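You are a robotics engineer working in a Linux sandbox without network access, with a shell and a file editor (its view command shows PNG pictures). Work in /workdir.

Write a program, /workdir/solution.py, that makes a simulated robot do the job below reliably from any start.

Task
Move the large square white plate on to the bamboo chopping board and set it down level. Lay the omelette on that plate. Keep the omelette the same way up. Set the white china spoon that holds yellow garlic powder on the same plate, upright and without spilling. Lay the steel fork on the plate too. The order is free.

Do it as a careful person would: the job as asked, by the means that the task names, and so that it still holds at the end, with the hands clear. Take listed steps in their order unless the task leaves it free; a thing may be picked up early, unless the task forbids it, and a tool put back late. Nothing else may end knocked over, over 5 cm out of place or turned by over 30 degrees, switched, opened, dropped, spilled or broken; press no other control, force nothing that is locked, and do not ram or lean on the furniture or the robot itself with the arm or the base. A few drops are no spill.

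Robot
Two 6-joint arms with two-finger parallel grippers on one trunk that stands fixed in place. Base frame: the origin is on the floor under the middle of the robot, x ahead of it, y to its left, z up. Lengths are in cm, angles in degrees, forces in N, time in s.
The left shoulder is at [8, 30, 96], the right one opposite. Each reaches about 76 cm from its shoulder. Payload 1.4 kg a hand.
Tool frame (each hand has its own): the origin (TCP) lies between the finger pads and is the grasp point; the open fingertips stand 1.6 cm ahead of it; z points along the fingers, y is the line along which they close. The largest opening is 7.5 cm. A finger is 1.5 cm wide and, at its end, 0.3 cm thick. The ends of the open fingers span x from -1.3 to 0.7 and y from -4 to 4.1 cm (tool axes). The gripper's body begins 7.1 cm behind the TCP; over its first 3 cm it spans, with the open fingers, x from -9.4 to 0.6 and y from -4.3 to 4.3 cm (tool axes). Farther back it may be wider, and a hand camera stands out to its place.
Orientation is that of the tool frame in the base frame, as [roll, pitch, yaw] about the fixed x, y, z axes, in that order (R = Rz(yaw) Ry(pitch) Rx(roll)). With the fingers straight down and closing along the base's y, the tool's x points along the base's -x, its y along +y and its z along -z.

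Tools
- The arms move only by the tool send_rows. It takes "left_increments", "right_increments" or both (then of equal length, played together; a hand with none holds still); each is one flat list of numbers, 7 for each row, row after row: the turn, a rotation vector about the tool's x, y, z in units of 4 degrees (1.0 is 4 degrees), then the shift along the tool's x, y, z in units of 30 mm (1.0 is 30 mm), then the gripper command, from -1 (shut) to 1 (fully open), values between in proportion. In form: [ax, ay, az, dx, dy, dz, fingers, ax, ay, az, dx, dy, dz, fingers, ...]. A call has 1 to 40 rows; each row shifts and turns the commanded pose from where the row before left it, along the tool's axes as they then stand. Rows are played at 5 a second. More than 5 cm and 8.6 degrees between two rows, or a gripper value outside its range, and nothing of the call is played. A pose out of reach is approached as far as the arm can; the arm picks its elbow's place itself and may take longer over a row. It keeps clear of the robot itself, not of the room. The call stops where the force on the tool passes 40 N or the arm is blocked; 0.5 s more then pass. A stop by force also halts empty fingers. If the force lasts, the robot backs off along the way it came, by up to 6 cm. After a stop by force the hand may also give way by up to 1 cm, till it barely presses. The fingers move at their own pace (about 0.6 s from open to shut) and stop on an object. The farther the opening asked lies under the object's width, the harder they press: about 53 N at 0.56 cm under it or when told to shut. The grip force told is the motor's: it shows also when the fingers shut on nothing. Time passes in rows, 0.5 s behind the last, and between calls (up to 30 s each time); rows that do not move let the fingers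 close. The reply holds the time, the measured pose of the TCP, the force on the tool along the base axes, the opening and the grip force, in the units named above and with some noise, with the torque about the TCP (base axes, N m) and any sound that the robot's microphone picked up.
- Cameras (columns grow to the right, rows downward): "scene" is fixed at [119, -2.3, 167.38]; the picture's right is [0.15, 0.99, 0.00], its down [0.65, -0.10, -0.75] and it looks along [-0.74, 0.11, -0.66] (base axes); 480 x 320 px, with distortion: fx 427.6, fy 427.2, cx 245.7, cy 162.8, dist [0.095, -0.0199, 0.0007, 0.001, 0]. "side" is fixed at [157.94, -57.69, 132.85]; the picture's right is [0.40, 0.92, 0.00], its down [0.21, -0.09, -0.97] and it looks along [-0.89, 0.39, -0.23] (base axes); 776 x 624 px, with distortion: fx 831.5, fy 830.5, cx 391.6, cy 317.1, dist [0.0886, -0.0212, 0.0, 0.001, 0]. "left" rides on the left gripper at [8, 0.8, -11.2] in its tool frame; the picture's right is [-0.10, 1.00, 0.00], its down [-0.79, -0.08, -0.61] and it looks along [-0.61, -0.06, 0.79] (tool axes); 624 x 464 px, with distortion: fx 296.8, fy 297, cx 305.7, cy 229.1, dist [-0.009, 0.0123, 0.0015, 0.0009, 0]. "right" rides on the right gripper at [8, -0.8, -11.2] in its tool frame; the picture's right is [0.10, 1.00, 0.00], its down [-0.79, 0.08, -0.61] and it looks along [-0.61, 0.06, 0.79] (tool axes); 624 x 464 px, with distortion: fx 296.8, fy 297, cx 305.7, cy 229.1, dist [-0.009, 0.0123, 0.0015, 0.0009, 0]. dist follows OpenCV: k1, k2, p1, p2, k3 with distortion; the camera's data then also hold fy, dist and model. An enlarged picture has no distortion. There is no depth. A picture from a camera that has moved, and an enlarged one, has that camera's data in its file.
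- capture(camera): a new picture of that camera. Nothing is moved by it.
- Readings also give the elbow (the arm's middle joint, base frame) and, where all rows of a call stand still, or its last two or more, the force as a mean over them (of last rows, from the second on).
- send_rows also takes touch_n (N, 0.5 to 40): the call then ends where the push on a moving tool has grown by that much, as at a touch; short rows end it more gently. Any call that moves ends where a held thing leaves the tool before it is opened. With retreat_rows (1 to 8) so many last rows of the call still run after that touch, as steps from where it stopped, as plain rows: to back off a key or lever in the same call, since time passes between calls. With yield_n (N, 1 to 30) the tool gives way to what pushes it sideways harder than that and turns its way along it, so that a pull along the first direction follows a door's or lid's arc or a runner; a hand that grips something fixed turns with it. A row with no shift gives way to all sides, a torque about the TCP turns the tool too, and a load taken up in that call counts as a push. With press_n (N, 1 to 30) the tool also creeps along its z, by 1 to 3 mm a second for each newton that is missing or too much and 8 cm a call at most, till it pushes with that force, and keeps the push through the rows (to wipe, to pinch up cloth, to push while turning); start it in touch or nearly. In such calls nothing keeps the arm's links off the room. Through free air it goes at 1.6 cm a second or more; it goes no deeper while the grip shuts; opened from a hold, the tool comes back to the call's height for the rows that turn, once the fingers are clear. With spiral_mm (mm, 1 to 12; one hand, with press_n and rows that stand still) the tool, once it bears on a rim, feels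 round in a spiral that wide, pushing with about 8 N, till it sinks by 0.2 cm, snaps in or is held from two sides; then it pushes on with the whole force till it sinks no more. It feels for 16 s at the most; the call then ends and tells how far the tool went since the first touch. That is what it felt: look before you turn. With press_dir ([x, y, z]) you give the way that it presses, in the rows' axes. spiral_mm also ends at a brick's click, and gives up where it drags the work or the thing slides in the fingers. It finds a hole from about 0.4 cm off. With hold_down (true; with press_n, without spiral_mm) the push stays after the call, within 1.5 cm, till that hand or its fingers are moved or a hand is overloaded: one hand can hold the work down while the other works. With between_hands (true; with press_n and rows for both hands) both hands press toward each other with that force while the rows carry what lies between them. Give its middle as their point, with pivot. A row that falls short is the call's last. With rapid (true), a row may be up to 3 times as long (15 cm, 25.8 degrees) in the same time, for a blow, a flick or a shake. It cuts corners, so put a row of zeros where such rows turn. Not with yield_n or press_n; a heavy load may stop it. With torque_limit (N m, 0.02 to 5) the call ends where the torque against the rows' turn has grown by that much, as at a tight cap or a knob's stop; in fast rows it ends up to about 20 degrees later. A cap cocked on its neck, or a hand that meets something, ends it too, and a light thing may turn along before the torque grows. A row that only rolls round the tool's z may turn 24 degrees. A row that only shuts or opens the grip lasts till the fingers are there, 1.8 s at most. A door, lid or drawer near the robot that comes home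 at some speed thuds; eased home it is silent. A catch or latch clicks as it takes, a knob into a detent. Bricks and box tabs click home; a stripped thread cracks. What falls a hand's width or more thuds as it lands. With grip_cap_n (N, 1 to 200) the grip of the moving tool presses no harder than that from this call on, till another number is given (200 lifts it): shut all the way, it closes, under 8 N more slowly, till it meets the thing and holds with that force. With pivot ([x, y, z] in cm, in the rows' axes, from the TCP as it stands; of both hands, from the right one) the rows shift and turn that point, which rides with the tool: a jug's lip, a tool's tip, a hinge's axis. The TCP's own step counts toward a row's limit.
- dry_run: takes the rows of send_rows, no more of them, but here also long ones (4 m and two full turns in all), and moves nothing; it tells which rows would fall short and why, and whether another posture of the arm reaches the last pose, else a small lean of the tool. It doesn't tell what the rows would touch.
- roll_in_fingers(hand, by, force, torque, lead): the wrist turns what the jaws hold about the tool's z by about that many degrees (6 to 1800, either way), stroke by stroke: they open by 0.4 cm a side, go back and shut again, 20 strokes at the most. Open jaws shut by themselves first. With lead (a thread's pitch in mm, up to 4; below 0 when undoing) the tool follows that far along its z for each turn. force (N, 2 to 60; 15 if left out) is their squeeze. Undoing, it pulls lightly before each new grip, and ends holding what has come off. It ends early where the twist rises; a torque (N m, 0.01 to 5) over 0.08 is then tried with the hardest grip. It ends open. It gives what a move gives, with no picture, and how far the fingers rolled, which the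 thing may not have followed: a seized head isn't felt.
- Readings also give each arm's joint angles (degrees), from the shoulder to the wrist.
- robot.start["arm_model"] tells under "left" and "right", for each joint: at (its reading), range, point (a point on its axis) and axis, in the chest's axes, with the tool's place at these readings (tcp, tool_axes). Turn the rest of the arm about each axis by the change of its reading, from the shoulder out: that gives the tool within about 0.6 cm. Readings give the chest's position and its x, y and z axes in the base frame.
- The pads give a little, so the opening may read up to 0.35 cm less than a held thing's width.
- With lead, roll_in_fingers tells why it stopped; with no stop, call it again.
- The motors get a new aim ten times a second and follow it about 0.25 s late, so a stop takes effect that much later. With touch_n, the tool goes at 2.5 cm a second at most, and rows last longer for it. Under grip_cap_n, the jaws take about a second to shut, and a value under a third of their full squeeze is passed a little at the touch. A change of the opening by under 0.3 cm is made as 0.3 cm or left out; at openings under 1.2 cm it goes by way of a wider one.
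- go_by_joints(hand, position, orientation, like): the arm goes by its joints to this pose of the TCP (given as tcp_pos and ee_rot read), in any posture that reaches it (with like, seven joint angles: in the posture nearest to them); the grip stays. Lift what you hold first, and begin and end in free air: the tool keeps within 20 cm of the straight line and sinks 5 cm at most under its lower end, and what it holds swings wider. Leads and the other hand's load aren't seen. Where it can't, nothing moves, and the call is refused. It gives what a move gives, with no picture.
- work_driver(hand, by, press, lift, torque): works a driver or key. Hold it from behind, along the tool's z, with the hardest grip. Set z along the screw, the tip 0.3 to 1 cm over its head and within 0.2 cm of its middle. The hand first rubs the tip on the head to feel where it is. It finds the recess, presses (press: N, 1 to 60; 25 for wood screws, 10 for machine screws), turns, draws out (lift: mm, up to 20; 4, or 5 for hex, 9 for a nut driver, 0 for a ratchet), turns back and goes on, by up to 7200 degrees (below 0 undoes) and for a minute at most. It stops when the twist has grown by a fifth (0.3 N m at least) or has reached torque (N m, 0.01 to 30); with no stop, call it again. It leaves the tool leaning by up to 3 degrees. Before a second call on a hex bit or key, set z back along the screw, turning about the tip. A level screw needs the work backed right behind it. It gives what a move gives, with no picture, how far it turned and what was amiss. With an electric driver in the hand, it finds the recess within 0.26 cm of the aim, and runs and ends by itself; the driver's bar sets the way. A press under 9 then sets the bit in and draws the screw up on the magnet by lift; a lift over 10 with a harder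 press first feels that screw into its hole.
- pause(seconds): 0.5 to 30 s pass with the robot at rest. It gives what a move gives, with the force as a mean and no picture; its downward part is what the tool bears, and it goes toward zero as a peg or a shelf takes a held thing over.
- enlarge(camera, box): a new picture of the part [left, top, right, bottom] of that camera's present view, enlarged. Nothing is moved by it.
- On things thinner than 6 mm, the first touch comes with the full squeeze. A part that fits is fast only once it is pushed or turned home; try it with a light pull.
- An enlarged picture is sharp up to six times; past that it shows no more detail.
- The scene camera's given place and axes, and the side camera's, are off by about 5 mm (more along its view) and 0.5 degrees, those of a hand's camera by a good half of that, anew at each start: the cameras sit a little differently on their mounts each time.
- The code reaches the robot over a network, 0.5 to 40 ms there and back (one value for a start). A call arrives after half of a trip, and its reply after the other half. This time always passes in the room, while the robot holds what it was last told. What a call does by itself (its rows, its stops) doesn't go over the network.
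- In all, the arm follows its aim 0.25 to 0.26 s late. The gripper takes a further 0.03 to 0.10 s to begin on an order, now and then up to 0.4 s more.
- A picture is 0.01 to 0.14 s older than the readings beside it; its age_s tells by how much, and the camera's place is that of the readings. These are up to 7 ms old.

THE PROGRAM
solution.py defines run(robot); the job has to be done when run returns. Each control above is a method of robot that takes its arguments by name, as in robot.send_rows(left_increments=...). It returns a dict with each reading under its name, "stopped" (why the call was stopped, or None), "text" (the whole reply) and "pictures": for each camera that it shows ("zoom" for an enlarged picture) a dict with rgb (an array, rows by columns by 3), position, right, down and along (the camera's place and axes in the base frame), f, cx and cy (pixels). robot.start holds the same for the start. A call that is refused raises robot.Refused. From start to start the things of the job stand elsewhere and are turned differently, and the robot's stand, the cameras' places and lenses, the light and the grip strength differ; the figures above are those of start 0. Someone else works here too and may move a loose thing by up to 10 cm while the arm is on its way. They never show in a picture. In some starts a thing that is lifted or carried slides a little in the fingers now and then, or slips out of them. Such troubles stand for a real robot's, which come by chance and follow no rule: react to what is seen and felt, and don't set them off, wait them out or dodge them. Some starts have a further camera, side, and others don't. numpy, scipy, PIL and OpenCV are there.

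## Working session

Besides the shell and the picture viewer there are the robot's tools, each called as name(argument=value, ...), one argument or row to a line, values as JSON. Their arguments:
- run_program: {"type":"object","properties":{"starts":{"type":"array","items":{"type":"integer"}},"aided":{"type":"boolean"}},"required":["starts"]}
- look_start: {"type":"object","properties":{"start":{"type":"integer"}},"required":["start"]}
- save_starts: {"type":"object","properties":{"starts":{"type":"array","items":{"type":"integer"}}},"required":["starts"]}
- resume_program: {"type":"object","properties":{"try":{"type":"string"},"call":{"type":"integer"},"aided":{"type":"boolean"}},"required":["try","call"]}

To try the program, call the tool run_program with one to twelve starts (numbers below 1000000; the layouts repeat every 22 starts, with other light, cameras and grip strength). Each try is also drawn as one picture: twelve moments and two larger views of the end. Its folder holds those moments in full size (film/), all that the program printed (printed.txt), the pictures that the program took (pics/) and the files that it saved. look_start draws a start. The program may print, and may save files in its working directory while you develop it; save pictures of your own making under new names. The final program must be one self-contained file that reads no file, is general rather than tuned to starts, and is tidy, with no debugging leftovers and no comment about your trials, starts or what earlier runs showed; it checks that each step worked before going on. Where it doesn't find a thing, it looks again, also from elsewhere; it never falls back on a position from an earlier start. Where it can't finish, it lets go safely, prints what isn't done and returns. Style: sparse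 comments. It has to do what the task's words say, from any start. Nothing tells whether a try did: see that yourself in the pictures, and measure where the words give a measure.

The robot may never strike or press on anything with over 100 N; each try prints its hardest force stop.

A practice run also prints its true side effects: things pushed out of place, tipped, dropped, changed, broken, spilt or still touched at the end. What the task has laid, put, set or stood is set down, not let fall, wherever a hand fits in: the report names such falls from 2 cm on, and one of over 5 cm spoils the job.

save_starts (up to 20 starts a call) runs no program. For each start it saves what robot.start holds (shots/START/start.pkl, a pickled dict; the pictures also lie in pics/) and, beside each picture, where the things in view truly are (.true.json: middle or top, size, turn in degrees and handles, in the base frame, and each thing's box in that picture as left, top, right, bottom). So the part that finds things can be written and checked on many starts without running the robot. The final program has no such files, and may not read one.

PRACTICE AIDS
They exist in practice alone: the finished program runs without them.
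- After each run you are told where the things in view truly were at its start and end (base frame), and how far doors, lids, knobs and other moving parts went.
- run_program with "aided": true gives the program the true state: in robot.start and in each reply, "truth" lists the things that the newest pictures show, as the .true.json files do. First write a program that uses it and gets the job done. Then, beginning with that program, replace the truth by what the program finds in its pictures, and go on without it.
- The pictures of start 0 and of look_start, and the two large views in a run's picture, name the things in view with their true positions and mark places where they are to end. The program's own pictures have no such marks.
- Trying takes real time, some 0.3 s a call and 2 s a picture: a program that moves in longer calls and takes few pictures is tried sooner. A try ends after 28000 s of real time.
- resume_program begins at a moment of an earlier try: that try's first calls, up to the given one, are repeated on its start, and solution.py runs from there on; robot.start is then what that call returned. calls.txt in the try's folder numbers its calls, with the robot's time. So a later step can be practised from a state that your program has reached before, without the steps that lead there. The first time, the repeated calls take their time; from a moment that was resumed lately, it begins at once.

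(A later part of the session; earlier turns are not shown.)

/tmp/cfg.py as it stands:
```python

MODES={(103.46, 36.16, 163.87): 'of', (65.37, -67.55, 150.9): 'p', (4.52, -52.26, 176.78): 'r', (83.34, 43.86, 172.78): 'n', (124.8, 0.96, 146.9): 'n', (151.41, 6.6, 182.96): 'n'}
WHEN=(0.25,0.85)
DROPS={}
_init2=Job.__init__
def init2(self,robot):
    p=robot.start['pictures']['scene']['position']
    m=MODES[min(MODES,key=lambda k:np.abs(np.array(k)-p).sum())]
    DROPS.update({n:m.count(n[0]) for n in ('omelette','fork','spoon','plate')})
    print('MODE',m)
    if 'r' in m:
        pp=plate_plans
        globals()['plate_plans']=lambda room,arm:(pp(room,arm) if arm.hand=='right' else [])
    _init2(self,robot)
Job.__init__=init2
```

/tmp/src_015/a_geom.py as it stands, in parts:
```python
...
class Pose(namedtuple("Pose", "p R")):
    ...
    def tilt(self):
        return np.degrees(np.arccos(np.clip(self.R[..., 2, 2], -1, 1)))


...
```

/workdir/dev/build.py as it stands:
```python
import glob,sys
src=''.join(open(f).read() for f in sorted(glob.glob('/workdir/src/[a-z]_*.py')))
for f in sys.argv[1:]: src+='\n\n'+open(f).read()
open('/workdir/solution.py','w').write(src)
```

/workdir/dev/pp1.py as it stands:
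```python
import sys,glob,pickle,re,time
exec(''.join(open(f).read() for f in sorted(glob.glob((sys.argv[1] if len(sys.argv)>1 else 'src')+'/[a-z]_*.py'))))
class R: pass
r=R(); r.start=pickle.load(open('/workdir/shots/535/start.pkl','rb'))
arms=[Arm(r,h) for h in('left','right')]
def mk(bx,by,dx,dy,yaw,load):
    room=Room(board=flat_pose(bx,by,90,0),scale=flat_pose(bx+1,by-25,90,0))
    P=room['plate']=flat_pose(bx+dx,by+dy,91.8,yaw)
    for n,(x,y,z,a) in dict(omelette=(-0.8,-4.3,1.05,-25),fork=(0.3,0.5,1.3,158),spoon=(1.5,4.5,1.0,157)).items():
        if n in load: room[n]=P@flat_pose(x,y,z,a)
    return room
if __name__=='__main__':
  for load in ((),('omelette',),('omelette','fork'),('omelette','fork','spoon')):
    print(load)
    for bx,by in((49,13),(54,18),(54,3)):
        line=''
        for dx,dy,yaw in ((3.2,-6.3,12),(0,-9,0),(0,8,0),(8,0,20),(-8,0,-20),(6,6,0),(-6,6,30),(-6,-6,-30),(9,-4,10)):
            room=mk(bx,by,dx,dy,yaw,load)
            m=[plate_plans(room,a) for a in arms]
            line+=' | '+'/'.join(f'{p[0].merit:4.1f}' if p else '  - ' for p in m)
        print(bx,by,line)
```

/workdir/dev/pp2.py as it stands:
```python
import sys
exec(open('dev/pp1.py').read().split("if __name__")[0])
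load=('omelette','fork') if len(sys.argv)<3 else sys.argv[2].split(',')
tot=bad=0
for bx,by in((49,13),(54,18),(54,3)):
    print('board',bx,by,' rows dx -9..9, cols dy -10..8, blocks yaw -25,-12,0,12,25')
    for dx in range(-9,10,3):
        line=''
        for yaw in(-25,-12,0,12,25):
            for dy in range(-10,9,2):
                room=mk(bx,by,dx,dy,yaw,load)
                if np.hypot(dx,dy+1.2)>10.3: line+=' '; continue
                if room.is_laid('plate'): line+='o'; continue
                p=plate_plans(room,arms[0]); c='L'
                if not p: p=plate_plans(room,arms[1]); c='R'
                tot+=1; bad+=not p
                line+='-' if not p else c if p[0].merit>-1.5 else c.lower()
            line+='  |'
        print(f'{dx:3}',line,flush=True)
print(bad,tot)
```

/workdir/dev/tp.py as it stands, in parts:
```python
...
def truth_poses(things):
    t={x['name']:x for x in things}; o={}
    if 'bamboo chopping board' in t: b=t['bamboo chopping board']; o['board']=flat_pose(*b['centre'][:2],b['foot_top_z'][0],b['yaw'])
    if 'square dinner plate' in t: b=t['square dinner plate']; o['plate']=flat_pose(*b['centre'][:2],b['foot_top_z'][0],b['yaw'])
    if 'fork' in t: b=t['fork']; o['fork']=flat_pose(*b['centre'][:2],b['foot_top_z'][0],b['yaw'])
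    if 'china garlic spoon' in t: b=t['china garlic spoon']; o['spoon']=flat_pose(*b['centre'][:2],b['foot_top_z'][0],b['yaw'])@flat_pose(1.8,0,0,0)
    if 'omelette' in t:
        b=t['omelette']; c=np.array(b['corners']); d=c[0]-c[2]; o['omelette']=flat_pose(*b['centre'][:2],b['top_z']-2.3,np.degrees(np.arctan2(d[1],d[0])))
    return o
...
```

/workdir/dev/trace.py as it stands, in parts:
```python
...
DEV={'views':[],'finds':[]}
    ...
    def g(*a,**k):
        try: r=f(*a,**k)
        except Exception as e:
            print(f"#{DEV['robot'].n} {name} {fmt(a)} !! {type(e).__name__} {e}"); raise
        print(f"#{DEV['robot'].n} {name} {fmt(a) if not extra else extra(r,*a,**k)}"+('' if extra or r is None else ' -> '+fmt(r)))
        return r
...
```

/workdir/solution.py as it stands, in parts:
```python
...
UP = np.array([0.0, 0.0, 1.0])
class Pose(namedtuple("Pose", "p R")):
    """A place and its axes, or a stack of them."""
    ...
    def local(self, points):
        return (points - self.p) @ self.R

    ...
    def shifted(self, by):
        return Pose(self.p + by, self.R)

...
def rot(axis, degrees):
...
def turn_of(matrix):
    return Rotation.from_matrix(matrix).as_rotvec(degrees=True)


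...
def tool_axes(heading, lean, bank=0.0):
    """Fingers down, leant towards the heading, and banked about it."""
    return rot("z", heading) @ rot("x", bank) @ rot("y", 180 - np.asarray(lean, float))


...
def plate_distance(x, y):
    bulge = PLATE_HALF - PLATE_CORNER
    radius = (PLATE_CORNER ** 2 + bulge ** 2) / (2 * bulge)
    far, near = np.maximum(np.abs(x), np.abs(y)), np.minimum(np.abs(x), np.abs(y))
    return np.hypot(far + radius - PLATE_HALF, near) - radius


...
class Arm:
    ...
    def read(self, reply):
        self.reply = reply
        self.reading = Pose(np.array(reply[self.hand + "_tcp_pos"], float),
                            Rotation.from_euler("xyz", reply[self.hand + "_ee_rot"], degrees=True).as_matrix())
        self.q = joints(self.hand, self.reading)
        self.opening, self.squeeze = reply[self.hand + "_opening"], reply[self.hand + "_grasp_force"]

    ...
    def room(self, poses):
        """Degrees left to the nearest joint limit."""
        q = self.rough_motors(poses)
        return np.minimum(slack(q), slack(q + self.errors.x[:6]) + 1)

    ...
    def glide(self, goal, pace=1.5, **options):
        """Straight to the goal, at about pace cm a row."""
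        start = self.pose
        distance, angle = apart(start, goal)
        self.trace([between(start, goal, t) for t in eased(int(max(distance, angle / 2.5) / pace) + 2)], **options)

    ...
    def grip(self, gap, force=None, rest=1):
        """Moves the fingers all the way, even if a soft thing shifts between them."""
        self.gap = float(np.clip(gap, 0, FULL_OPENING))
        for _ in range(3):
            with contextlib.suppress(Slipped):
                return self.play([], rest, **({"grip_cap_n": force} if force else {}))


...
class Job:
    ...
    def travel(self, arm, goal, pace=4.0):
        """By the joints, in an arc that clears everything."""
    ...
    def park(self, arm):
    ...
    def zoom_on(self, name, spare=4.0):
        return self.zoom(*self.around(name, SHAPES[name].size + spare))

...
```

```bash
cd /workdir; sed -i "s/line+='-' if not p else c if p\[0\].merit>-1.5 else c.lower()/line+='-' if not p else (c if np.allclose(p[0].tilt.R,np.eye(3)) else str(int(round(abs(turn_of(p[0].tilt.R)[0])\/6))) if c=='L' else 'r')/" dev/pp2.py; sed -i 's/for bx,by in((49,13),(54,18),(54,3))/for bx,by in((49,13),(54,18))/' dev/pp2.py; time timeout 570 python3 dev/pp2.py src omelette,fork,spoon
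```

```text
board 49 13  rows dx -9..9, cols dy -10..8, blocks yaw -25,-12,0,12,25
 -9   LLLLL     |  LLLLL     |  LLLLL     |  LLLLL     |  LLLLL     |
 -6  LLLoooLL   | LLLoooLL   | LLLoooLL   | LLLoooLL   | LLLoooLL   |
 -3 LLLLoooLLL  |LLLLoooLLL  |LLLLoooLLL  |LLLLoooLLL  |LLLLoooLLL  |
  0 LLLLoooLLL  |LLLLoooLLL  |LLLLoooLLL  |LLLLoooLLL  |LLLLoooLLL  |
  3 111LoooLLL  |L11LoooL1L  |111LoooLLL  |LLLLoooLLL  |11LLoooLLL  |
  6  11LoooLL   | 11LoooLL   | 21LoooLL   | 1LLoooLL   | 1LLoooLL   |
  9   1LLLL     |  1LLLL     |  1LLLL     |  LLLLL     |  LLLLL     |
board 54 18  rows dx -9..9, cols dy -10..8, blocks yaw -25,-12,0,12,25
 -9   LLLLL     |  LLLLL     |  LLLLL     |  LLLLL     |  LLLLL     |
 -6  LLLoooLL   | LLLoooLL   | LLLoooLL   | LLLoooLL   | LLLoooLL   |
 -3 LLLLoooLLL  |LLLLoooLLL  |LLLLoooLLL  |LLLLoooLLL  |LLLLoooLLL  |
  0 LLLLoooLLL  |LLLLoooLLL  |LLLLoooLLL  |LLLLoooLLL  |LLLLoooLLL  |
  3 1111oooLLL  |L111ooo1LL  |111LoooL11  |LL1LoooLLL  |111LoooLLL  |
  6  111oooLL   | 111oooLL   | 22LoooLL   | 22LoooLL   | 11LoooLL   |
  9   11LLL     |  11LLL     |  2LLLL     |  2LLLL     |  1LLLL     |
0 410
real	4m59.278s
user	4m50.354s
sys	0m8.368s
```

```bash
cd /workdir; cat > dev/shove.py <<'E'
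import zlib
_lay=Job.lay
def lay(self,name):
    _lay(self,name)
    if 'rng2' not in DEV:
        DEV['rng2']=g=np.random.default_rng(zlib.crc32(DEV['robot'].start['pictures']['scene']['rgb'].tobytes()))
        DEV['when']=g.choice(SHOVE_AFTER)
    if name!=DEV['when']: return
    DEV['when']=None; g=DEV['rng2']; arm=self.left; P=self.room['plate']
    a=g.uniform(*SHOVE_DIR); d=g.uniform(*SHOVE_FAR); u=rot('z',a)[:,0]; side=rot('z',a)[:,1]*g.uniform(-1.5,1.5)
    rr=np.arange(10,15,0.02); edge=max(rr[np.abs(plate_distance(*P.local(P.p+side+s*rot('z',a)[:,1]-rr[:,None]*u).T[:2])).argmin()] for s in(-1.5,0,1.5))
    arm.grip(3.0); R=tool_axes(a*0.6,15)
    at=Pose(P.p+side-(edge+2.0)*u+2.6*UP,R)
    self.travel(arm,at.shifted(6*UP)); arm.glide(at)
    arm.glide(at.shifted((d+1.3)*u),0.5,free=False,exactly=False); arm.glide(at.shifted((d-1)*u),0.8,exactly=False); arm.glide(at.shifted((d-1)*u+6*UP),exactly=False)
    self.park(arm); self.zoom_on('plate')
    t=DEV['robot'].truth; b=t['bamboo chopping board']; p=t['square dinner plate']
    print(f"#{DEV['robot'].n} SHOVE !! after {name}",np.subtract(p['centre'],b['centre']),p['yaw'],p['tilt'])
Job.lay=lay
_pp=Job.plate_plan
def pp(self):
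    p=_pp(self)
    if p and DEV.get('rng2'): print(f"#{DEV['robot'].n} PLAN !! {p.arm.hand} m={p.merit:.2f} tilt={turn_of(p.tilt.R)[0]:.0f} at {np.degrees(np.arctan2(*p.hold.p[1::-1]))%90:.0f}")
    return p
Job.plate_plan=pp
E
echo "SHOVE_AFTER=['fork','spoon','spoon']; SHOVE_DIR=(-70,-42); SHOVE_FAR=(6,10)" > /tmp/cfg.py; python3 dev/build.py dev/tp.py dev/trace.py /tmp/cfg.py dev/shove.py; python3 -c "exec(open('solution.py').read())"; cat dev/tr.sh
```

```text
#!/bin/bash
# tr.sh RUN FROM TO [grep -v pattern]
awk -v a=$2 -v b=$3 '{ if (match($0,/#[0-9]+/)) { n=substr($0,RSTART+1,RLENGTH-1)+0 } if (n>=a && n<=b) print }' /workdir/runs/$1/trace.txt | grep -v "board_is_there\|look_round\|${4:-zzzz}" | sed -E 's/ bias \[[^]]*\]//; s/ +/ /g; s/china garlic //; s/square dinner //' | cut -c1-${W:-135}
```

run_program(
  starts=[535,517,523,529,531,520],
  aided=true,
)

```text
start 535: the program ran to its end; ended at 367 s after 209 calls; force stops 0; side effects: none; picture: runs/056_start535/film.png
truly, at the start (base frame, cm): square dinner plate middle [50.0, -12.0, 93.1], turned -90.0 degrees; chopping board top [50.7, 10.5, 91.7], turned 0.0 degrees; omelette middle [46.5, 33.0, 91.0]; china garlic spoon middle [52.1, 29.6, 91.4], turned -136.0 degrees; fork middle [41.3, 41.4, 91.1], turned 177.0 degrees; bamboo chopping board middle [49.0, 13.0, 90.9], turned 0.0 degrees; kitchen scale tare button middle [39.4, -17.5, 91.9], slid to -0.0 (shut 0.0, open 0.2); kitchen scale middle [48.0, -12.0, 90.9], turned -90.0 degrees
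truly, at the end (base frame, cm): square dinner plate middle [51.3, 10.7, 93.0], turned -75.0 degrees; chopping board top [50.7, 10.5, 91.7], turned 0.0 degrees; omelette middle [52.0, 5.6, 93.6]; china garlic spoon middle [54.6, 10.9, 93.9], turned 161.0 degrees; fork middle [52.5, 8.7, 94.1], turned 173.0 degrees; kitchen scale tare button middle [39.4, -17.5, 91.9], slid to -0.0 (shut 0.0, open 0.2); bamboo chopping board middle [49.0, 13.0, 90.9], turned 0.0 degrees
truly, parts that move: kitchen scale tare button slides from 0 (shut) to 2 (open) mm: -0 at the start, -0 to -0 on the way, -0 at the end; top right island drawer slides from 0 (shut) to 475 (open) mm: 0 at the start, 0 to 0 on the way, 0 at the end; second right island drawer slides from 0 (shut) to 475 (open) mm: 0 at the start, 0 to 0 on the way, 0 at the end; island cupboard door turns from 0 (shut) to 108 (open) degrees: 0 at the start, 0 to 0 on the way, 0 at the end
#164 SHOVE !! after spoon [ 6.7 -8.6  2.1] -90.0 0
#170 PLAN !! left m=-2.33 tilt=-12 at 17
#174 move_plate . plan m=-2.33 lean=1 bank=-78 hold=(-3.18 10.63 2.11 y-168) place=(49.68 13.00 91.75 y7) !! L
#182 PLAN !! left m=-2.36 tilt=-12 at 17
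real 849

start 517: the program ran to its end; ended at 347 s after 194 calls; force stops 0; side effects: none; picture: runs/056_start517/film.png
truly, at the start (base frame, cm): square dinner plate middle [50.0, -12.0, 93.1], turned -90.0 degrees; chopping board top [50.7, 10.5, 91.7], turned 0.0 degrees; omelette middle [46.5, 33.0, 91.0]; china garlic spoon middle [54.3, 29.4, 91.4], turned -143.0 degrees; fork middle [39.8, 44.7, 91.1], turned 51.0 degrees; bamboo chopping board middle [49.0, 13.0, 90.9], turned 0.0 degrees; kitchen scale tare button middle [39.4, -17.5, 91.9], slid to -0.0 (shut 0.0, open 0.2); kitchen scale middle [48.0, -12.0, 90.9], turned -90.0 degrees
truly, at the end (base frame, cm): square dinner plate middle [49.0, 11.9, 93.0], turned -97.0 degrees; chopping board top [50.7, 10.5, 91.7], turned 0.0 degrees; omelette middle [47.9, 7.4, 93.6]; china garlic spoon middle [52.0, 15.3, 93.9], turned 156.0 degrees; fork middle [48.9, 12.4, 94.1], turned -29.0 degrees; kitchen scale tare button middle [39.4, -17.5, 91.9], slid to -0.0 (shut 0.0, open 0.2); bamboo chopping board middle [49.0, 13.0, 90.9], turned 0.0 degrees; kitchen scale middle [48.0, -12.0, 90.9], turned -90.0 degrees
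truly, parts that move: kitchen scale tare button slides from 0 (shut) to 2 (open) mm: -0 at the start, -0 to -0 on the way, -0 at the end; top right island drawer slides from 0 (shut) to 475 (open) mm: 0 at the start, 0 to 0 on the way, 0 at the end; second right island drawer slides from 0 (shut) to 475 (open) mm: 0 at the start, 0 to 0 on the way, 0 at the end; island cupboard door turns from 0 (shut) to 108 (open) degrees: 0 at the start, 0 to 0 on the way, 0 at the end
#132 SHOVE !! after fork [ 0.3 -2.9  2.1] -97.0 0
#138 PLAN !! left m=-0.52 tilt=0 at 85
real 730

start 523: the program ran to its end; ended at 429 s after 241 calls; force stops 0; side effects: none; picture: runs/056_start523/film.png
truly, at the start (base frame, cm): square dinner plate middle [55.0, -7.0, 93.1], turned -90.0 degrees; chopping board top [55.7, 15.5, 91.7], turned 0.0 degrees; omelette middle [51.5, 38.0, 91.0]; china garlic spoon middle [56.2, 46.8, 91.4], turned -156.0 degrees; fork middle [42.8, 50.3, 91.1], turned -95.0 degrees; kitchen scale tare button middle [44.4, -12.5, 91.9], slid to -0.0 (shut 0.0, open 0.2); bamboo chopping board middle [54.0, 18.0, 90.9], turned 0.0 degrees; kitchen scale middle [53.0, -7.0, 90.9], turned -90.0 degrees; top right island drawer middle [62.7, -13.0, 77.9], slid to 0.0 (shut 0.0, open 47.5); island cupboard door middle [42.9, 44.9, 51.0], turned to 0.0 degrees (shut 0.0, open 108.0); second right island drawer middle [62.7, -13.0, 63.5], slid to 0.0 (shut 0.0, open 47.5)
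truly, at the end (base frame, cm): square dinner plate middle [56.1, 17.4, 93.0], turned -60.0 degrees; chopping board top [55.7, 15.5, 91.7], turned 0.0 degrees; omelette middle [58.3, 12.3, 93.7]; china garlic spoon middle [59.9, 17.7, 93.9], turned 177.0 degrees; fork middle [58.4, 15.7, 94.1], turned -170.0 degrees; bamboo chopping board middle [54.0, 18.0, 90.9], turned 0.0 degrees
truly, parts that move: kitchen scale tare button slides from 0 (shut) to 2 (open) mm: -0 at the start, -0 to -0 on the way, -0 at the end; top right island drawer slides from 0 (shut) to 475 (open) mm: 0 at the start, 0 to 0 on the way, 0 at the end; island cupboard door turns from 0 (shut) to 108 (open) degrees: 0 at the start, 0 to 0 on the way, 0 at the end; second right island drawer slides from 0 (shut) to 475 (open) mm: 0 at the start, 0 to 0 on the way, 0 at the end
6 None | left hand out of reach, approached as far as the arm can: row 2 (row 2: joint 5 at its end (1 i
#206 glide left (52.27 28.15 108.69 y-168) !! Stopped out of reach
#206 let_go . !! Stopped out of reach
#214 PLAN !! left m=-2.36 tilt=-12 at 17
real 1057

start 529: the program ran to its end; ended at 392 s after 212 calls; force stops 0; side effects: none; picture: runs/056_start529/film.png
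truly, at the start (base frame, cm): square dinner plate middle [55.0, -22.0, 93.1], turned -90.0 degrees; chopping board top [55.7, 0.5, 91.7], turned 0.0 degrees; omelette middle [51.5, 23.0, 91.0]; china garlic spoon middle [58.8, 29.0, 91.4], turned 113.0 degrees; fork middle [41.5, 28.7, 91.1], turned -78.0 degrees; kitchen scale middle [53.0, -22.0, 90.9], turned -90.0 degrees; top right island drawer middle [62.7, -28.0, 77.9], slid to 0.0 (shut 0.0, open 47.5); bamboo chopping board middle [54.0, 3.0, 90.9], turned 0.0 degrees; island cupboard door middle [42.9, 29.9, 51.0], turned to 0.0 degrees (shut 0.0, open 108.0); second right island drawer middle [62.7, -28.0, 63.5], slid to 0.0 (shut 0.0, open 47.5)
truly, at the end (base frame, cm): square dinner plate middle [54.9, 2.1, 93.0], turned -72.0 degrees; chopping board top [55.7, 0.5, 91.7], turned 0.0 degrees; omelette middle [51.8, -1.7, 93.6]; china garlic spoon middle [58.0, 5.1, 93.9], turned 140.0 degrees; fork middle [54.7, 2.6, 94.0], turned -26.0 degrees; kitchen scale tare button middle [44.4, -27.5, 91.9], slid to -0.0 (shut 0.0, open 0.2); kitchen scale middle [53.0, -22.0, 90.9], turned -90.0 degrees
truly, parts that move: top right island drawer slides from 0 (shut) to 475 (open) mm: 0 at the start, 0 to 0 on the way, 0 at the end; island cupboard door turns from 0 (shut) to 108 (open) degrees: 0 at the start, 0 to 0 on the way, 0 at the end; second right island drawer slides from 0 (shut) to 475 (open) mm: 0 at the start, 0 to 0 on the way, 0 at the end; kitchen scale tare button slides from 0 (shut) to 2 (open) mm: -0 at the start, -0 to -0 on the way, -0 at the end
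#166 SHOVE !! after spoon [ 5.3 -7.7  2.1] -73.0 0
#172 PLAN !! left m=-2.11 tilt=-6 at 5
#176 move_plate . plan m=-2.11 lean=-0 bank=-78 hold=(-0.90 10.96 2.12 y180) place=(55.15 2.16 91.75 y30) !! L
#184 PLAN !! left m=-2.09 tilt=-6 at 5
real 840

start 531: the program ran to its end; ended at 372 s after 207 calls; force stops 0; side effects: none; picture: runs/056_start531/film.png
truly, at the start (base frame, cm): square dinner plate middle [55.0, -7.0, 93.1], turned -90.0 degrees; chopping board top [55.7, 15.5, 91.7], turned 0.0 degrees; omelette middle [51.5, 38.0, 91.0]; china garlic spoon middle [62.0, 39.9, 91.4], turned -90.0 degrees; fork middle [43.0, 42.0, 91.1], turned -90.0 degrees; kitchen scale tare button middle [44.4, -12.5, 91.9], slid to -0.0 (shut 0.0, open 0.2); bamboo chopping board middle [54.0, 18.0, 90.9], turned 0.0 degrees; kitchen scale middle [53.0, -7.0, 90.9], turned -90.0 degrees; top right island drawer middle [62.7, -13.0, 77.9], slid to 0.0 (shut 0.0, open 47.5); island cupboard door middle [42.9, 44.9, 51.0], turned to 0.0 degrees (shut 0.0, open 108.0); second right island drawer middle [62.7, -13.0, 63.5], slid to 0.0 (shut 0.0, open 47.5)
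truly, at the end (base frame, cm): square dinner plate middle [54.6, 16.6, 93.0], turned -88.0 degrees; chopping board top [55.7, 15.5, 91.7], turned 0.0 degrees; omelette middle [53.5, 11.7, 93.6]; china garlic spoon middle [54.8, 16.4, 93.9], turned -4.0 degrees; fork middle [55.6, 14.5, 94.1], turned 168.0 degrees; bamboo chopping board middle [54.0, 18.0, 90.9], turned 0.0 degrees; kitchen scale tare button middle [44.4, -12.5, 91.9], slid to -0.0 (shut 0.0, open 0.2)
truly, parts that move: kitchen scale tare button slides from 0 (shut) to 2 (open) mm: -0 at the start, -0 to -0 on the way, -0 at the end; top right island drawer slides from 0 (shut) to 475 (open) mm: 0 at the start, 0 to 0 on the way, 0 at the end; island cupboard door turns from 0 (shut) to 108 (open) degrees: 0 at the start, 0 to 0 on the way, 0 at the end; second right island drawer slides from 0 (shut) to 475 (open) mm: 0 at the start, 0 to 0 on the way, 0 at the end
_go . !! Stopped out of reach
   #197 None | left hand out of reach, approached as far as the arm can: row 4 (row 4: joint 4, 5 at its end (
#197 glide left (48.74 33.13 101.36 y-159) 0.80 !! Stopped out of reach
#197 let_go . !! Stopped out of reach
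real 823

start 520: the program ran to its end; ended at 374 s after 208 calls; force stops 0; side effects: none; picture: runs/056_start520/film.png
truly, at the start (base frame, cm): square dinner plate middle [50.0, -12.0, 93.1], turned -90.0 degrees; chopping board top [50.7, 10.5, 91.7], turned 0.0 degrees; omelette middle [46.5, 33.0, 91.0]; china garlic spoon middle [54.7, 43.5, 91.4], turned -128.0 degrees; fork middle [39.5, 36.7, 91.1], turned 61.0 degrees; bamboo chopping board middle [49.0, 13.0, 90.9], turned 0.0 degrees; kitchen scale tare button middle [39.4, -17.5, 91.9], slid to -0.0 (shut 0.0, open 0.2); kitchen scale middle [48.0, -12.0, 90.9], turned -90.0 degrees
truly, at the end (base frame, cm): square dinner plate middle [50.5, 12.2, 93.0], turned -71.0 degrees; chopping board top [50.7, 10.5, 91.7], turned 0.0 degrees; omelette middle [51.3, 7.6, 93.6]; china garlic spoon middle [53.5, 16.1, 93.9], turned 170.0 degrees; fork middle [49.8, 12.6, 94.0], turned -3.0 degrees; kitchen scale tare button middle [39.4, -17.5, 91.9], slid to -0.0 (shut 0.0, open 0.2); bamboo chopping board middle [49.0, 13.0, 90.9], turned 0.0 degrees; kitchen scale middle [48.0, -12.0, 90.9], turned -90.0 degrees
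truly, parts that move: kitchen scale tare button slides from 0 (shut) to 2 (open) mm: -0 at the start, -0 to -0 on the way, -0 at the end; top right island drawer slides from 0 (shut) to 475 (open) mm: 0 at the start, 0 to 0 on the way, 0 at the end; second right island drawer slides from 0 (shut) to 475 (open) mm: 0 at the start, 0 to 0 on the way, 0 at the end; island cupboard door turns from 0 (shut) to 108 (open) degrees: 0 at the start, 0 to 0 on the way, 0 at the end
#131 SHOVE !! after fork [ 4.6 -7.5  2.1] -89.0 0
#137 PLAN !! left m=-2.52 tilt=6 at 85
#141 move_plate . plan m=-2.52 lean=0 bank=78 hold=(-10.96 0.90 2.12 y90) place=(49.56 12.34 91.75 y-6) !! Los
#149 PLAN !! left m=-2.38 tilt=-12 at 17
real 806
```

```bash
cd /workdir; W=150 dev/tr.sh 056_start535 164 204 "omelette 1v\|fork 1v\|spoon 1v"; echo ======; W=150 dev/tr.sh 056_start531 160 200 "omelette 1v\|fork 1v\|spoon 1v"
```

```text
#164 SHOVE !! after spoon [ 6.7 -8.6 2.1] -90.0 0
#165 find plate 1v (55.43 5.89 91.80 y7) score 0.21 off [-0.21 0.54 0.1 ] 7
#170 plate_plan . -> plan m=-2.33 lean=1 bank=-78 hold=(-3.18 10.63 2.11 y-168) place=(49.68 13.00 91.75 y7)
#170 PLAN !! left m=-2.33 tilt=-12 at 17
#171 grip (3.0,) o=2.97 f=0.0 z=104.81
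#173 travel miss [-0.24 0.07 0.16] [0.6 0.2 0.2] z=102.23 F=[-4.7, -1.3, -0.1] o=2.97
#174 find plate 1v (55.53 5.49 91.80 y1) score 0.48 off [-0.11 0.14 0.1 ] 1
#174 plate_has_moved . . 0.80 -> True
#174 move_plate . plan m=-2.33 lean=1 bank=-78 hold=(-3.18 10.63 2.11 y-168) place=(49.68 13.00 91.75 y7) !! Lost the plate has been moved
#176 travel miss [ 0.4 -0.19 0.18] [-0.5 -0.6 -0.1] z=105.18 F=[1.3, 0.2, 2.6] o=2.97
#177 find plate 1v (55.53 5.49 91.80 y1) score 0.59 off [-0.11 0.14 0.1 ] 1
#182 plate_plan . -> plan m=-2.36 lean=1 bank=-78 hold=(-3.18 10.63 2.11 y-168) place=(49.67 12.99 91.75 y16)
#182 PLAN !! left m=-2.36 tilt=-12 at 17
#183 grip (3.0,) o=2.97 f=0.1 z=105.15
#185 travel miss [0.05 0.37 0.04] [ 0.4 -0.3 0.4] z=102.11 F=[-6.1, -2.4, -1.8] o=2.97
#186 find plate 1v (55.53 5.49 91.80 y2) score 0.46 off [-0.11 0.14 0.1 ] 2
#186 plate_has_moved . . 0.80 -> False
#187 glide miss [ 0.12 -0.01 -0.01] [0.2 0. 0.2] z=95.77 F=[-0.1, 0.5, 1.7] o=2.97
#187 settle miss [ 0.12 -0.01 -0.01] [0.2 0. 0.2] z=95.77 F=[-0.1, 0.5, 1.7] o=2.97
#188 glide miss [-0.34 0.04 -0.37] [-0.3 1. -0. ] z=94.16 F=[-3.8, -1.7, 0.3] o=2.97
 TRUE #189 plate [55.7, 4.4, 93.1] yaw -90.0 tilt 0
#189 glide miss [0. 0.14 0.1 ] [-0. -0.2 0. ] z=94.34 F=[-5.2, -1.0, -0.5] o=1.78
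#190 find plate 1v (55.53 5.49 91.80 y2) score 0.46 off [-0.11 0.14 0.1 ] 2
#190 plate_has_moved . . 0.80 -> False
 TRUE #191 plate [55.8, 4.4, 93.3] yaw -90.0 tilt 8
 TRUE #191 omelette [55.0, 0.1, 93.2] yaw None tilt None
 TRUE #191 spoon [59.0, 8.1, 94.7] yaw 162.0 tilt 8
 TRUE #191 fork [56.6, 4.7, 94.4] yaw 157.0 tilt 10
#191 grip (0, 200) o=0.43 f=50.1 z=95.55
 TRUE #192 plate [56.1, 4.0, 94.7] yaw -89.0 tilt 0
 TRUE #192 omelette [55.4, -0.3, 95.2] yaw None tilt None
 TRUE #192 spoon [59.3, 7.9, 95.6] yaw 162.0 tilt 0
 TRUE #192 fork [57.0, 4.4, 95.7] yaw 158.0 tilt 5
#192 glide miss [ 0.43 -0.18 -1.59] [2.6 1.8 1.5] z=95.54 F=[3.2, 0.1, -7.4] o=0.43
 TRUE #193 plate [55.5, 3.9, 97.0] yaw -91.0 tilt 3
 TRUE #193 omelette [54.6, -0.3, 97.6] yaw None tilt None
 TRUE #193 spoon [58.7, 7.8, 97.7] yaw 161.0 tilt 3
 TRUE #193 fork [56.3, 4.4, 98.0] yaw 156.0 tilt 7
#193 settle miss [ 0.07 -0.19 0.07] [-0.6 -0.2 -0.1] z=97.20 F=[5.8, 0.4, -8.3] o=0.43
 TRUE #194 plate [49.8, 10.3, 94.4] yaw -78.0 tilt 11
 TRUE #194 omelette [50.2, 5.1, 94.0] yaw None tilt None
 TRUE #194 spoon [53.1, 10.1, 95.1] yaw 158.0 tilt 11
 TRUE #194 fork [50.9, 8.1, 95.0] yaw 170.0 tilt 10
 TRUE #195 plate [49.7, 10.3, 94.3] yaw -78.0 tilt 10
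 TRUE #195 omelette [50.2, 5.2, 94.0] yaw None tilt None
 TRUE #195 spoon [53.0, 10.2, 94.9] yaw 159.0 tilt 10
 TRUE #195 fork [50.8, 8.2, 94.9] yaw 170.0 tilt 9
 TRUE #196 plate [50.0, 10.4, 94.2] yaw -77.0 tilt 10
 TRUE #196 omelette [50.5, 5.3, 94.0] yaw None tilt None
 TRUE #196 spoon [53.3, 10.4, 94.9] yaw 159.0 tilt 10
 TRUE #196 fork [51.1, 8.3, 94.8] yaw 171.0 tilt 8
#196 settle miss [-0.26 -0.19 0.07] [-0.4 0.1 -0.7] z=97.15 F=[-2.8, -0.8, -6.6] o=0.69
 TRUE #198 plate [50.5, 10.4, 93.8] yaw -77.0 tilt 6
 TRUE #198 omelette [51.1, 5.3, 93.8] yaw None tilt None
 TRUE #198 spoon [53.8, 10.4, 94.6] yaw 159.0 tilt 6
 TRUE #198 fork [51.6, 8.3, 94.6] yaw 171.0 tilt 7
#198 glide miss [0.1 0.02 0.66] [ 0.3 -0.8 -0.4] z=95.84 F=[-3.7, -0.8, -2.5] o=0.59
 TRUE #199 plate [51.3, 10.7, 93.0] yaw -75.0 tilt 0
 TRUE #199 omelette [52.0, 5.6, 93.6] yaw None tilt None
 TRUE #199 spoon [54.6, 10.9, 93.9] yaw 161.0 tilt 0
 TRUE #199 fork [52.4, 8.7, 94.1] yaw 173.0 tilt 5
 TRUE #200 plate [51.3, 10.7, 93.1] yaw -75.0 tilt 0
 TRUE #200 omelette [52.0, 5.6, 93.7] yaw None tilt None
 TRUE #200 spoon [54.6, 10.8, 93.9] yaw 161.0 tilt 0
 TRUE #200 fork [52.5, 8.7, 94.1] yaw 173.0 tilt 5
#200 grip (1.7,) o=1.72 f=1.4 z=94.90
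 TRUE #201 plate [51.3, 10.7, 93.0] yaw -75.0 tilt 0
 TRUE #201 omelette [52.0, 5.6, 93.6] yaw None tilt None
 TRUE #201 spoon [54.6, 10.9, 93.9] yaw 161.0 tilt 0
#201 glide miss [ 0.11 -0.08 -0.48] [ 0.1 0.4 -0.2] z=95.25 F=[-0.3, -1.6, -1.1] o=1.72
#202 glide miss [-0.13 0.16 -0.29] [-0.6 0.6 0. ] z=100.89 F=[-0.1, -1.2, -2.0] o=1.72
#202 move_plate . plan m=-2.36 lean=1 bank=-78 hold=(-3.18 10.63 2.11 y-168) place=(49.67 12.99 91.75 y16)
#204 travel miss [0.01 0.05 0.1 ] [ 0.2 -1. 0.2] z=105.10 F=[0.3, -0.3, -2.2] o=1.72
======
#160 glide miss [ 0.15 0.39 -0.09] [ 0.2 -0.5 0.2] z=99.98 F=[-0.1, 0.6, -1.9] o=5.18
#160 lay . spoon
#161 grip (3.0,) o=3.22 f=0.0 z=100.00
#163 travel miss [-0.08 -0.25 0.46] [-0.1 -0.7 -0.2] z=100.86 F=[-4.7, -0.3, -3.8] o=2.94
#164 glide miss [ 0.08 -0.05 -0.01] [ 0. -0.2 -0. ] z=94.39 F=[3.0, -0.1, 2.6] o=2.94
 TRUE #165 plate [58.0, 11.6, 93.0] yaw -91.0 tilt 0
 TRUE #165 omelette [56.0, 7.3, 93.6] yaw None tilt None
 TRUE #165 spoon [57.7, 16.7, 93.9] yaw -19.0 tilt 0
 TRUE #165 fork [58.1, 11.9, 94.1] yaw 169.0 tilt 3
#165 glide miss [-1.19 1.52 0.36] [2.6 2.1 0.6] z=94.76 F=[-7.3, 3.6, -1.6] o=2.91
#166 glide miss [-0.03 -0.03 -0.13] [ 0.1 0.6 -0.1] z=94.27 F=[5.1, -0.4, 1.7] o=2.94
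#167 glide miss [-0.18 0.17 0.37] [-0. -0.6 -0. ] z=100.77 F=[-6.2, 0.5, -3.4] o=2.94
#169 travel miss [0.24 0.26 0.36] [0.3 0.3 0.1] z=105.36 F=[1.9, -0.8, 2.3] o=2.94
#170 SHOVE !! after spoon [ 4. -6.4 2.1] -91.0 0
#171 find plate 1v (57.55 12.62 91.80 y-1) score 0.57 off [-0.08 0.02 0.1 ] 0
#176 plate_plan . -> plan m=-2.55 lean=4 bank=-78 hold=(-3.10 10.41 2.07 y-153) place=(54.28 17.99 91.75 y-1)
#176 PLAN !! left m=-2.55 tilt=-12 at 17
#177 grip (3.0,) o=2.94 f=0.1 z=105.33
#179 travel miss [-0.15 -0.34 0.15] [-0. 0.3 -0.2] z=102.12 F=[-9.6, -4.5, -2.2] o=2.94
#180 find plate 1v (57.55 12.62 91.80 y-1) score 0.65 off [-0.08 0.02 0.1 ] 0
#180 plate_has_moved . . 0.80 -> False
#181 glide miss [-0.05 -0.13 0.23] [ 0.2 -0.4 -0.1] z=95.90 F=[0.3, 0.7, 2.1] o=2.94
#181 settle miss [-0.05 -0.13 0.23] [ 0.2 -0.4 -0.1] z=95.90 F=[0.3, 0.7, 2.1] o=2.94
#182 glide miss [-0.15 0.11 -0.04] [-0.2 0.2 -0. ] z=94.45 F=[-2.3, -0.9, 1.0] o=2.94
#183 glide miss [ 0.09 0.16 -0.23] [-0.2 0. 0.2] z=93.96 F=[-3.5, -0.7, 0.7] o=1.88
#184 find plate 1v (57.55 12.62 91.80 y-1) score 0.59 off [-0.08 0.02 0.1 ] 0
#184 plate_has_moved . . 0.80 -> False
 TRUE #185 plate [58.1, 11.4, 93.6] yaw -92.0 tilt 7
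 TRUE #185 omelette [56.1, 7.1, 93.5] yaw None tilt None
 TRUE #185 spoon [57.8, 16.3, 95.1] yaw -19.0 tilt 7
 TRUE #185 fork [58.2, 11.5, 94.7] yaw 168.0 tilt 8
#185 grip (0, 200) o=0.42 f=60.0 z=95.37
 TRUE #186 plate [58.3, 11.0, 96.2] yaw -92.0 tilt 3
 TRUE #186 omelette [56.3, 6.8, 96.7] yaw None tilt None
 TRUE #186 spoon [58.0, 16.1, 96.9] yaw -19.0 tilt 3
 TRUE #186 fork [58.4, 11.3, 97.3] yaw 168.0 tilt 6
#186 glide miss [ 0.24 -0.22 -0.71] [1. 0.9 1.2] z=96.24 F=[-0.9, 0.2, -4.2] o=0.42
 TRUE #187 plate [57.7, 11.0, 96.9] yaw -93.0 tilt 4
 TRUE #187 omelette [55.6, 6.8, 97.4] yaw None tilt None
 TRUE #187 spoon [57.5, 16.1, 97.5] yaw -20.0 tilt 4
 TRUE #187 fork [57.8, 11.3, 98.0] yaw 167.0 tilt 7
#187 settle miss [-0.06 -0.18 -0.2 ] [ 0. 0.1 -0.3] z=96.75 F=[-2.9, -1.1, -6.7] o=0.42
 TRUE #188 plate [55.1, 16.1, 96.5] yaw -92.0 tilt 4
 TRUE #188 omelette [53.1, 11.9, 97.2] yaw None tilt None
 TRUE #188 spoon [54.9, 21.2, 97.0] yaw -19.0 tilt 4
 TRUE #188 fork [55.2, 16.4, 97.5] yaw 168.0 tilt 7
 #188 None | left hand out of reach, approached as far as the arm can: row 9 (row 9: joint 5 at its end (1 is at the shoulder); short by 0.6 cm and 1.
#188 move_plate . plan m=-2.55 lean=4 bank=-78 hold=(-3.10 10.41 2.07 y-153) place=(54.28 17.99 91.75 y-1) !! Stopped out of reach
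 TRUE #189 fork [55.2, 16.4, 97.6] yaw 168.0 tilt 7
#189 grip (0.0,) o=0.42 f=60.1 z=96.08
 TRUE #190 plate [55.0, 16.0, 96.7] yaw -92.0 tilt 4
 TRUE #190 omelette [53.0, 11.9, 97.4] yaw None tilt None
 TRUE #190 spoon [54.8, 21.2, 97.2] yaw -20.0 tilt 4
 TRUE #190 fork [55.1, 16.4, 97.8] yaw 168.0 tilt 7
 #190 None | left hand out of reach, approached as far as the arm can: row 1 (row 1: joint 5 at its end (1 is at the shoulder); short by 3.3 cm and 6.
#190 glide left (52.17 28.11 98.38 y-155) 0.40 !! Stopped out of reach
#190 let_go . !! Stopped out of reach
 TRUE #191 plate [55.2, 16.1, 96.6] yaw -92.0 tilt 4
 TRUE #191 omelette [53.2, 11.9, 97.2] yaw None tilt None
 TRUE #191 spoon [54.9, 21.3, 97.2] yaw -19.0 tilt 4
 TRUE #191 fork [55.3, 16.4, 97.7] yaw 168.0 tilt 7
 TRUE #192 plate [54.9, 16.0, 94.7] yaw -90.0 tilt 14
 TRUE #192 omelette [53.6, 11.2, 94.2] yaw None tilt None
 TRUE #192 spoon [54.5, 20.5, 96.7] yaw -16.0 tilt 14
 TRUE #192 fork [55.8, 15.0, 95.5] yaw 170.0 tilt 13
#192 grip (1.7,) o=1.74 f=1.5 z=98.31
 TRUE #193 plate [54.9, 15.8, 95.2] yaw -89.0 tilt 19
 TRUE #193 omelette [53.6, 11.0, 94.3] yaw None tilt None
 TRUE #193 spoon [54.7, 17.7, 96.8] yaw -9.0 tilt 19
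 TRUE #193 fork [55.7, 14.6, 95.9] yaw 171.0 tilt 18
 #193 None | left hand out of reach, approached as far as the arm can: row 1 (row 1: joint 5 at its end (1 is at the shoulder); short by 1.5 cm and 3.
#193 glide left (49.54 32.00 98.66 y-158) 0.80 !! Stopped out of reach
#193 let_go . !! Stopped out of reach
 TRUE #194 omelette [53.6, 10.9, 94.3] yaw None tilt None
 TRUE #194 spoon [54.9, 15.3, 96.0] yaw 1.0 tilt 19
 TRUE #194 fork [55.8, 13.5, 95.5] yaw 167.0 tilt 17
#194 grip (1.7,) o=1.74 f=1.3 z=99.78
 TRUE #195 plate [54.8, 15.7, 95.4] yaw -88.0 tilt 20
 TRUE #195 omelette [53.6, 10.8, 94.3] yaw None tilt None
 TRUE #195 spoon [54.9, 15.1, 96.1] yaw 1.0 tilt 20
 TRUE #195 fork [55.8, 13.3, 95.6] yaw 168.0 tilt 19
 #195 None | left hand out of reach, approached as far as the arm can: row 3 (row 3: joint 5 at its end (1 is at the shoulder); short by 1.0 cm and 1.
#195 glide left (49.28 32.05 100.00 y-159) 0.80 !! Stopped out of reach
#195 let_go . !! Stopped out of reach
 TRUE #196 spoon [54.8, 15.1, 96.1] yaw 1.0 tilt 20
#196 grip (1.7,) o=1.74 f=1.2 z=101.11
 TRUE #197 plate [54.6, 16.6, 93.0] yaw -88.0 tilt 0
 TRUE #197 omelette [53.5, 11.7, 93.6] yaw None tilt None
 TRUE #197 spoon [54.8, 16.4, 93.9] yaw -4.0 tilt 0
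 TRUE #197 fork [55.6, 14.5, 94.1] yaw 168.0 tilt 5
 #197 None | left hand out of reach, approached as far as the arm can: row 4 (row 4: joint 4, 5 at its end (1 is at the shoulder); short by 1.2 cm and
#197 glide left (48.74 33.13 101.36 y-159) 0.80 !! Stopped out of reach
#197 let_go . !! Stopped out of reach
#198 grip (1.7,) o=1.71 f=0.0 z=101.81
#199 glide miss [ 8.11 2.7 -3.92] [ 18.1 -42.9 2.9] z=98.09 F=[0.8, -3.5, 11.2] o=1.71
#200 glide miss [ 9.63 3.84 -9.46] [ 23.9 -52.8 2.2] z=98.55 F=[-5.3, -3.9, 2.8] o=1.71
#200 let_go .
```

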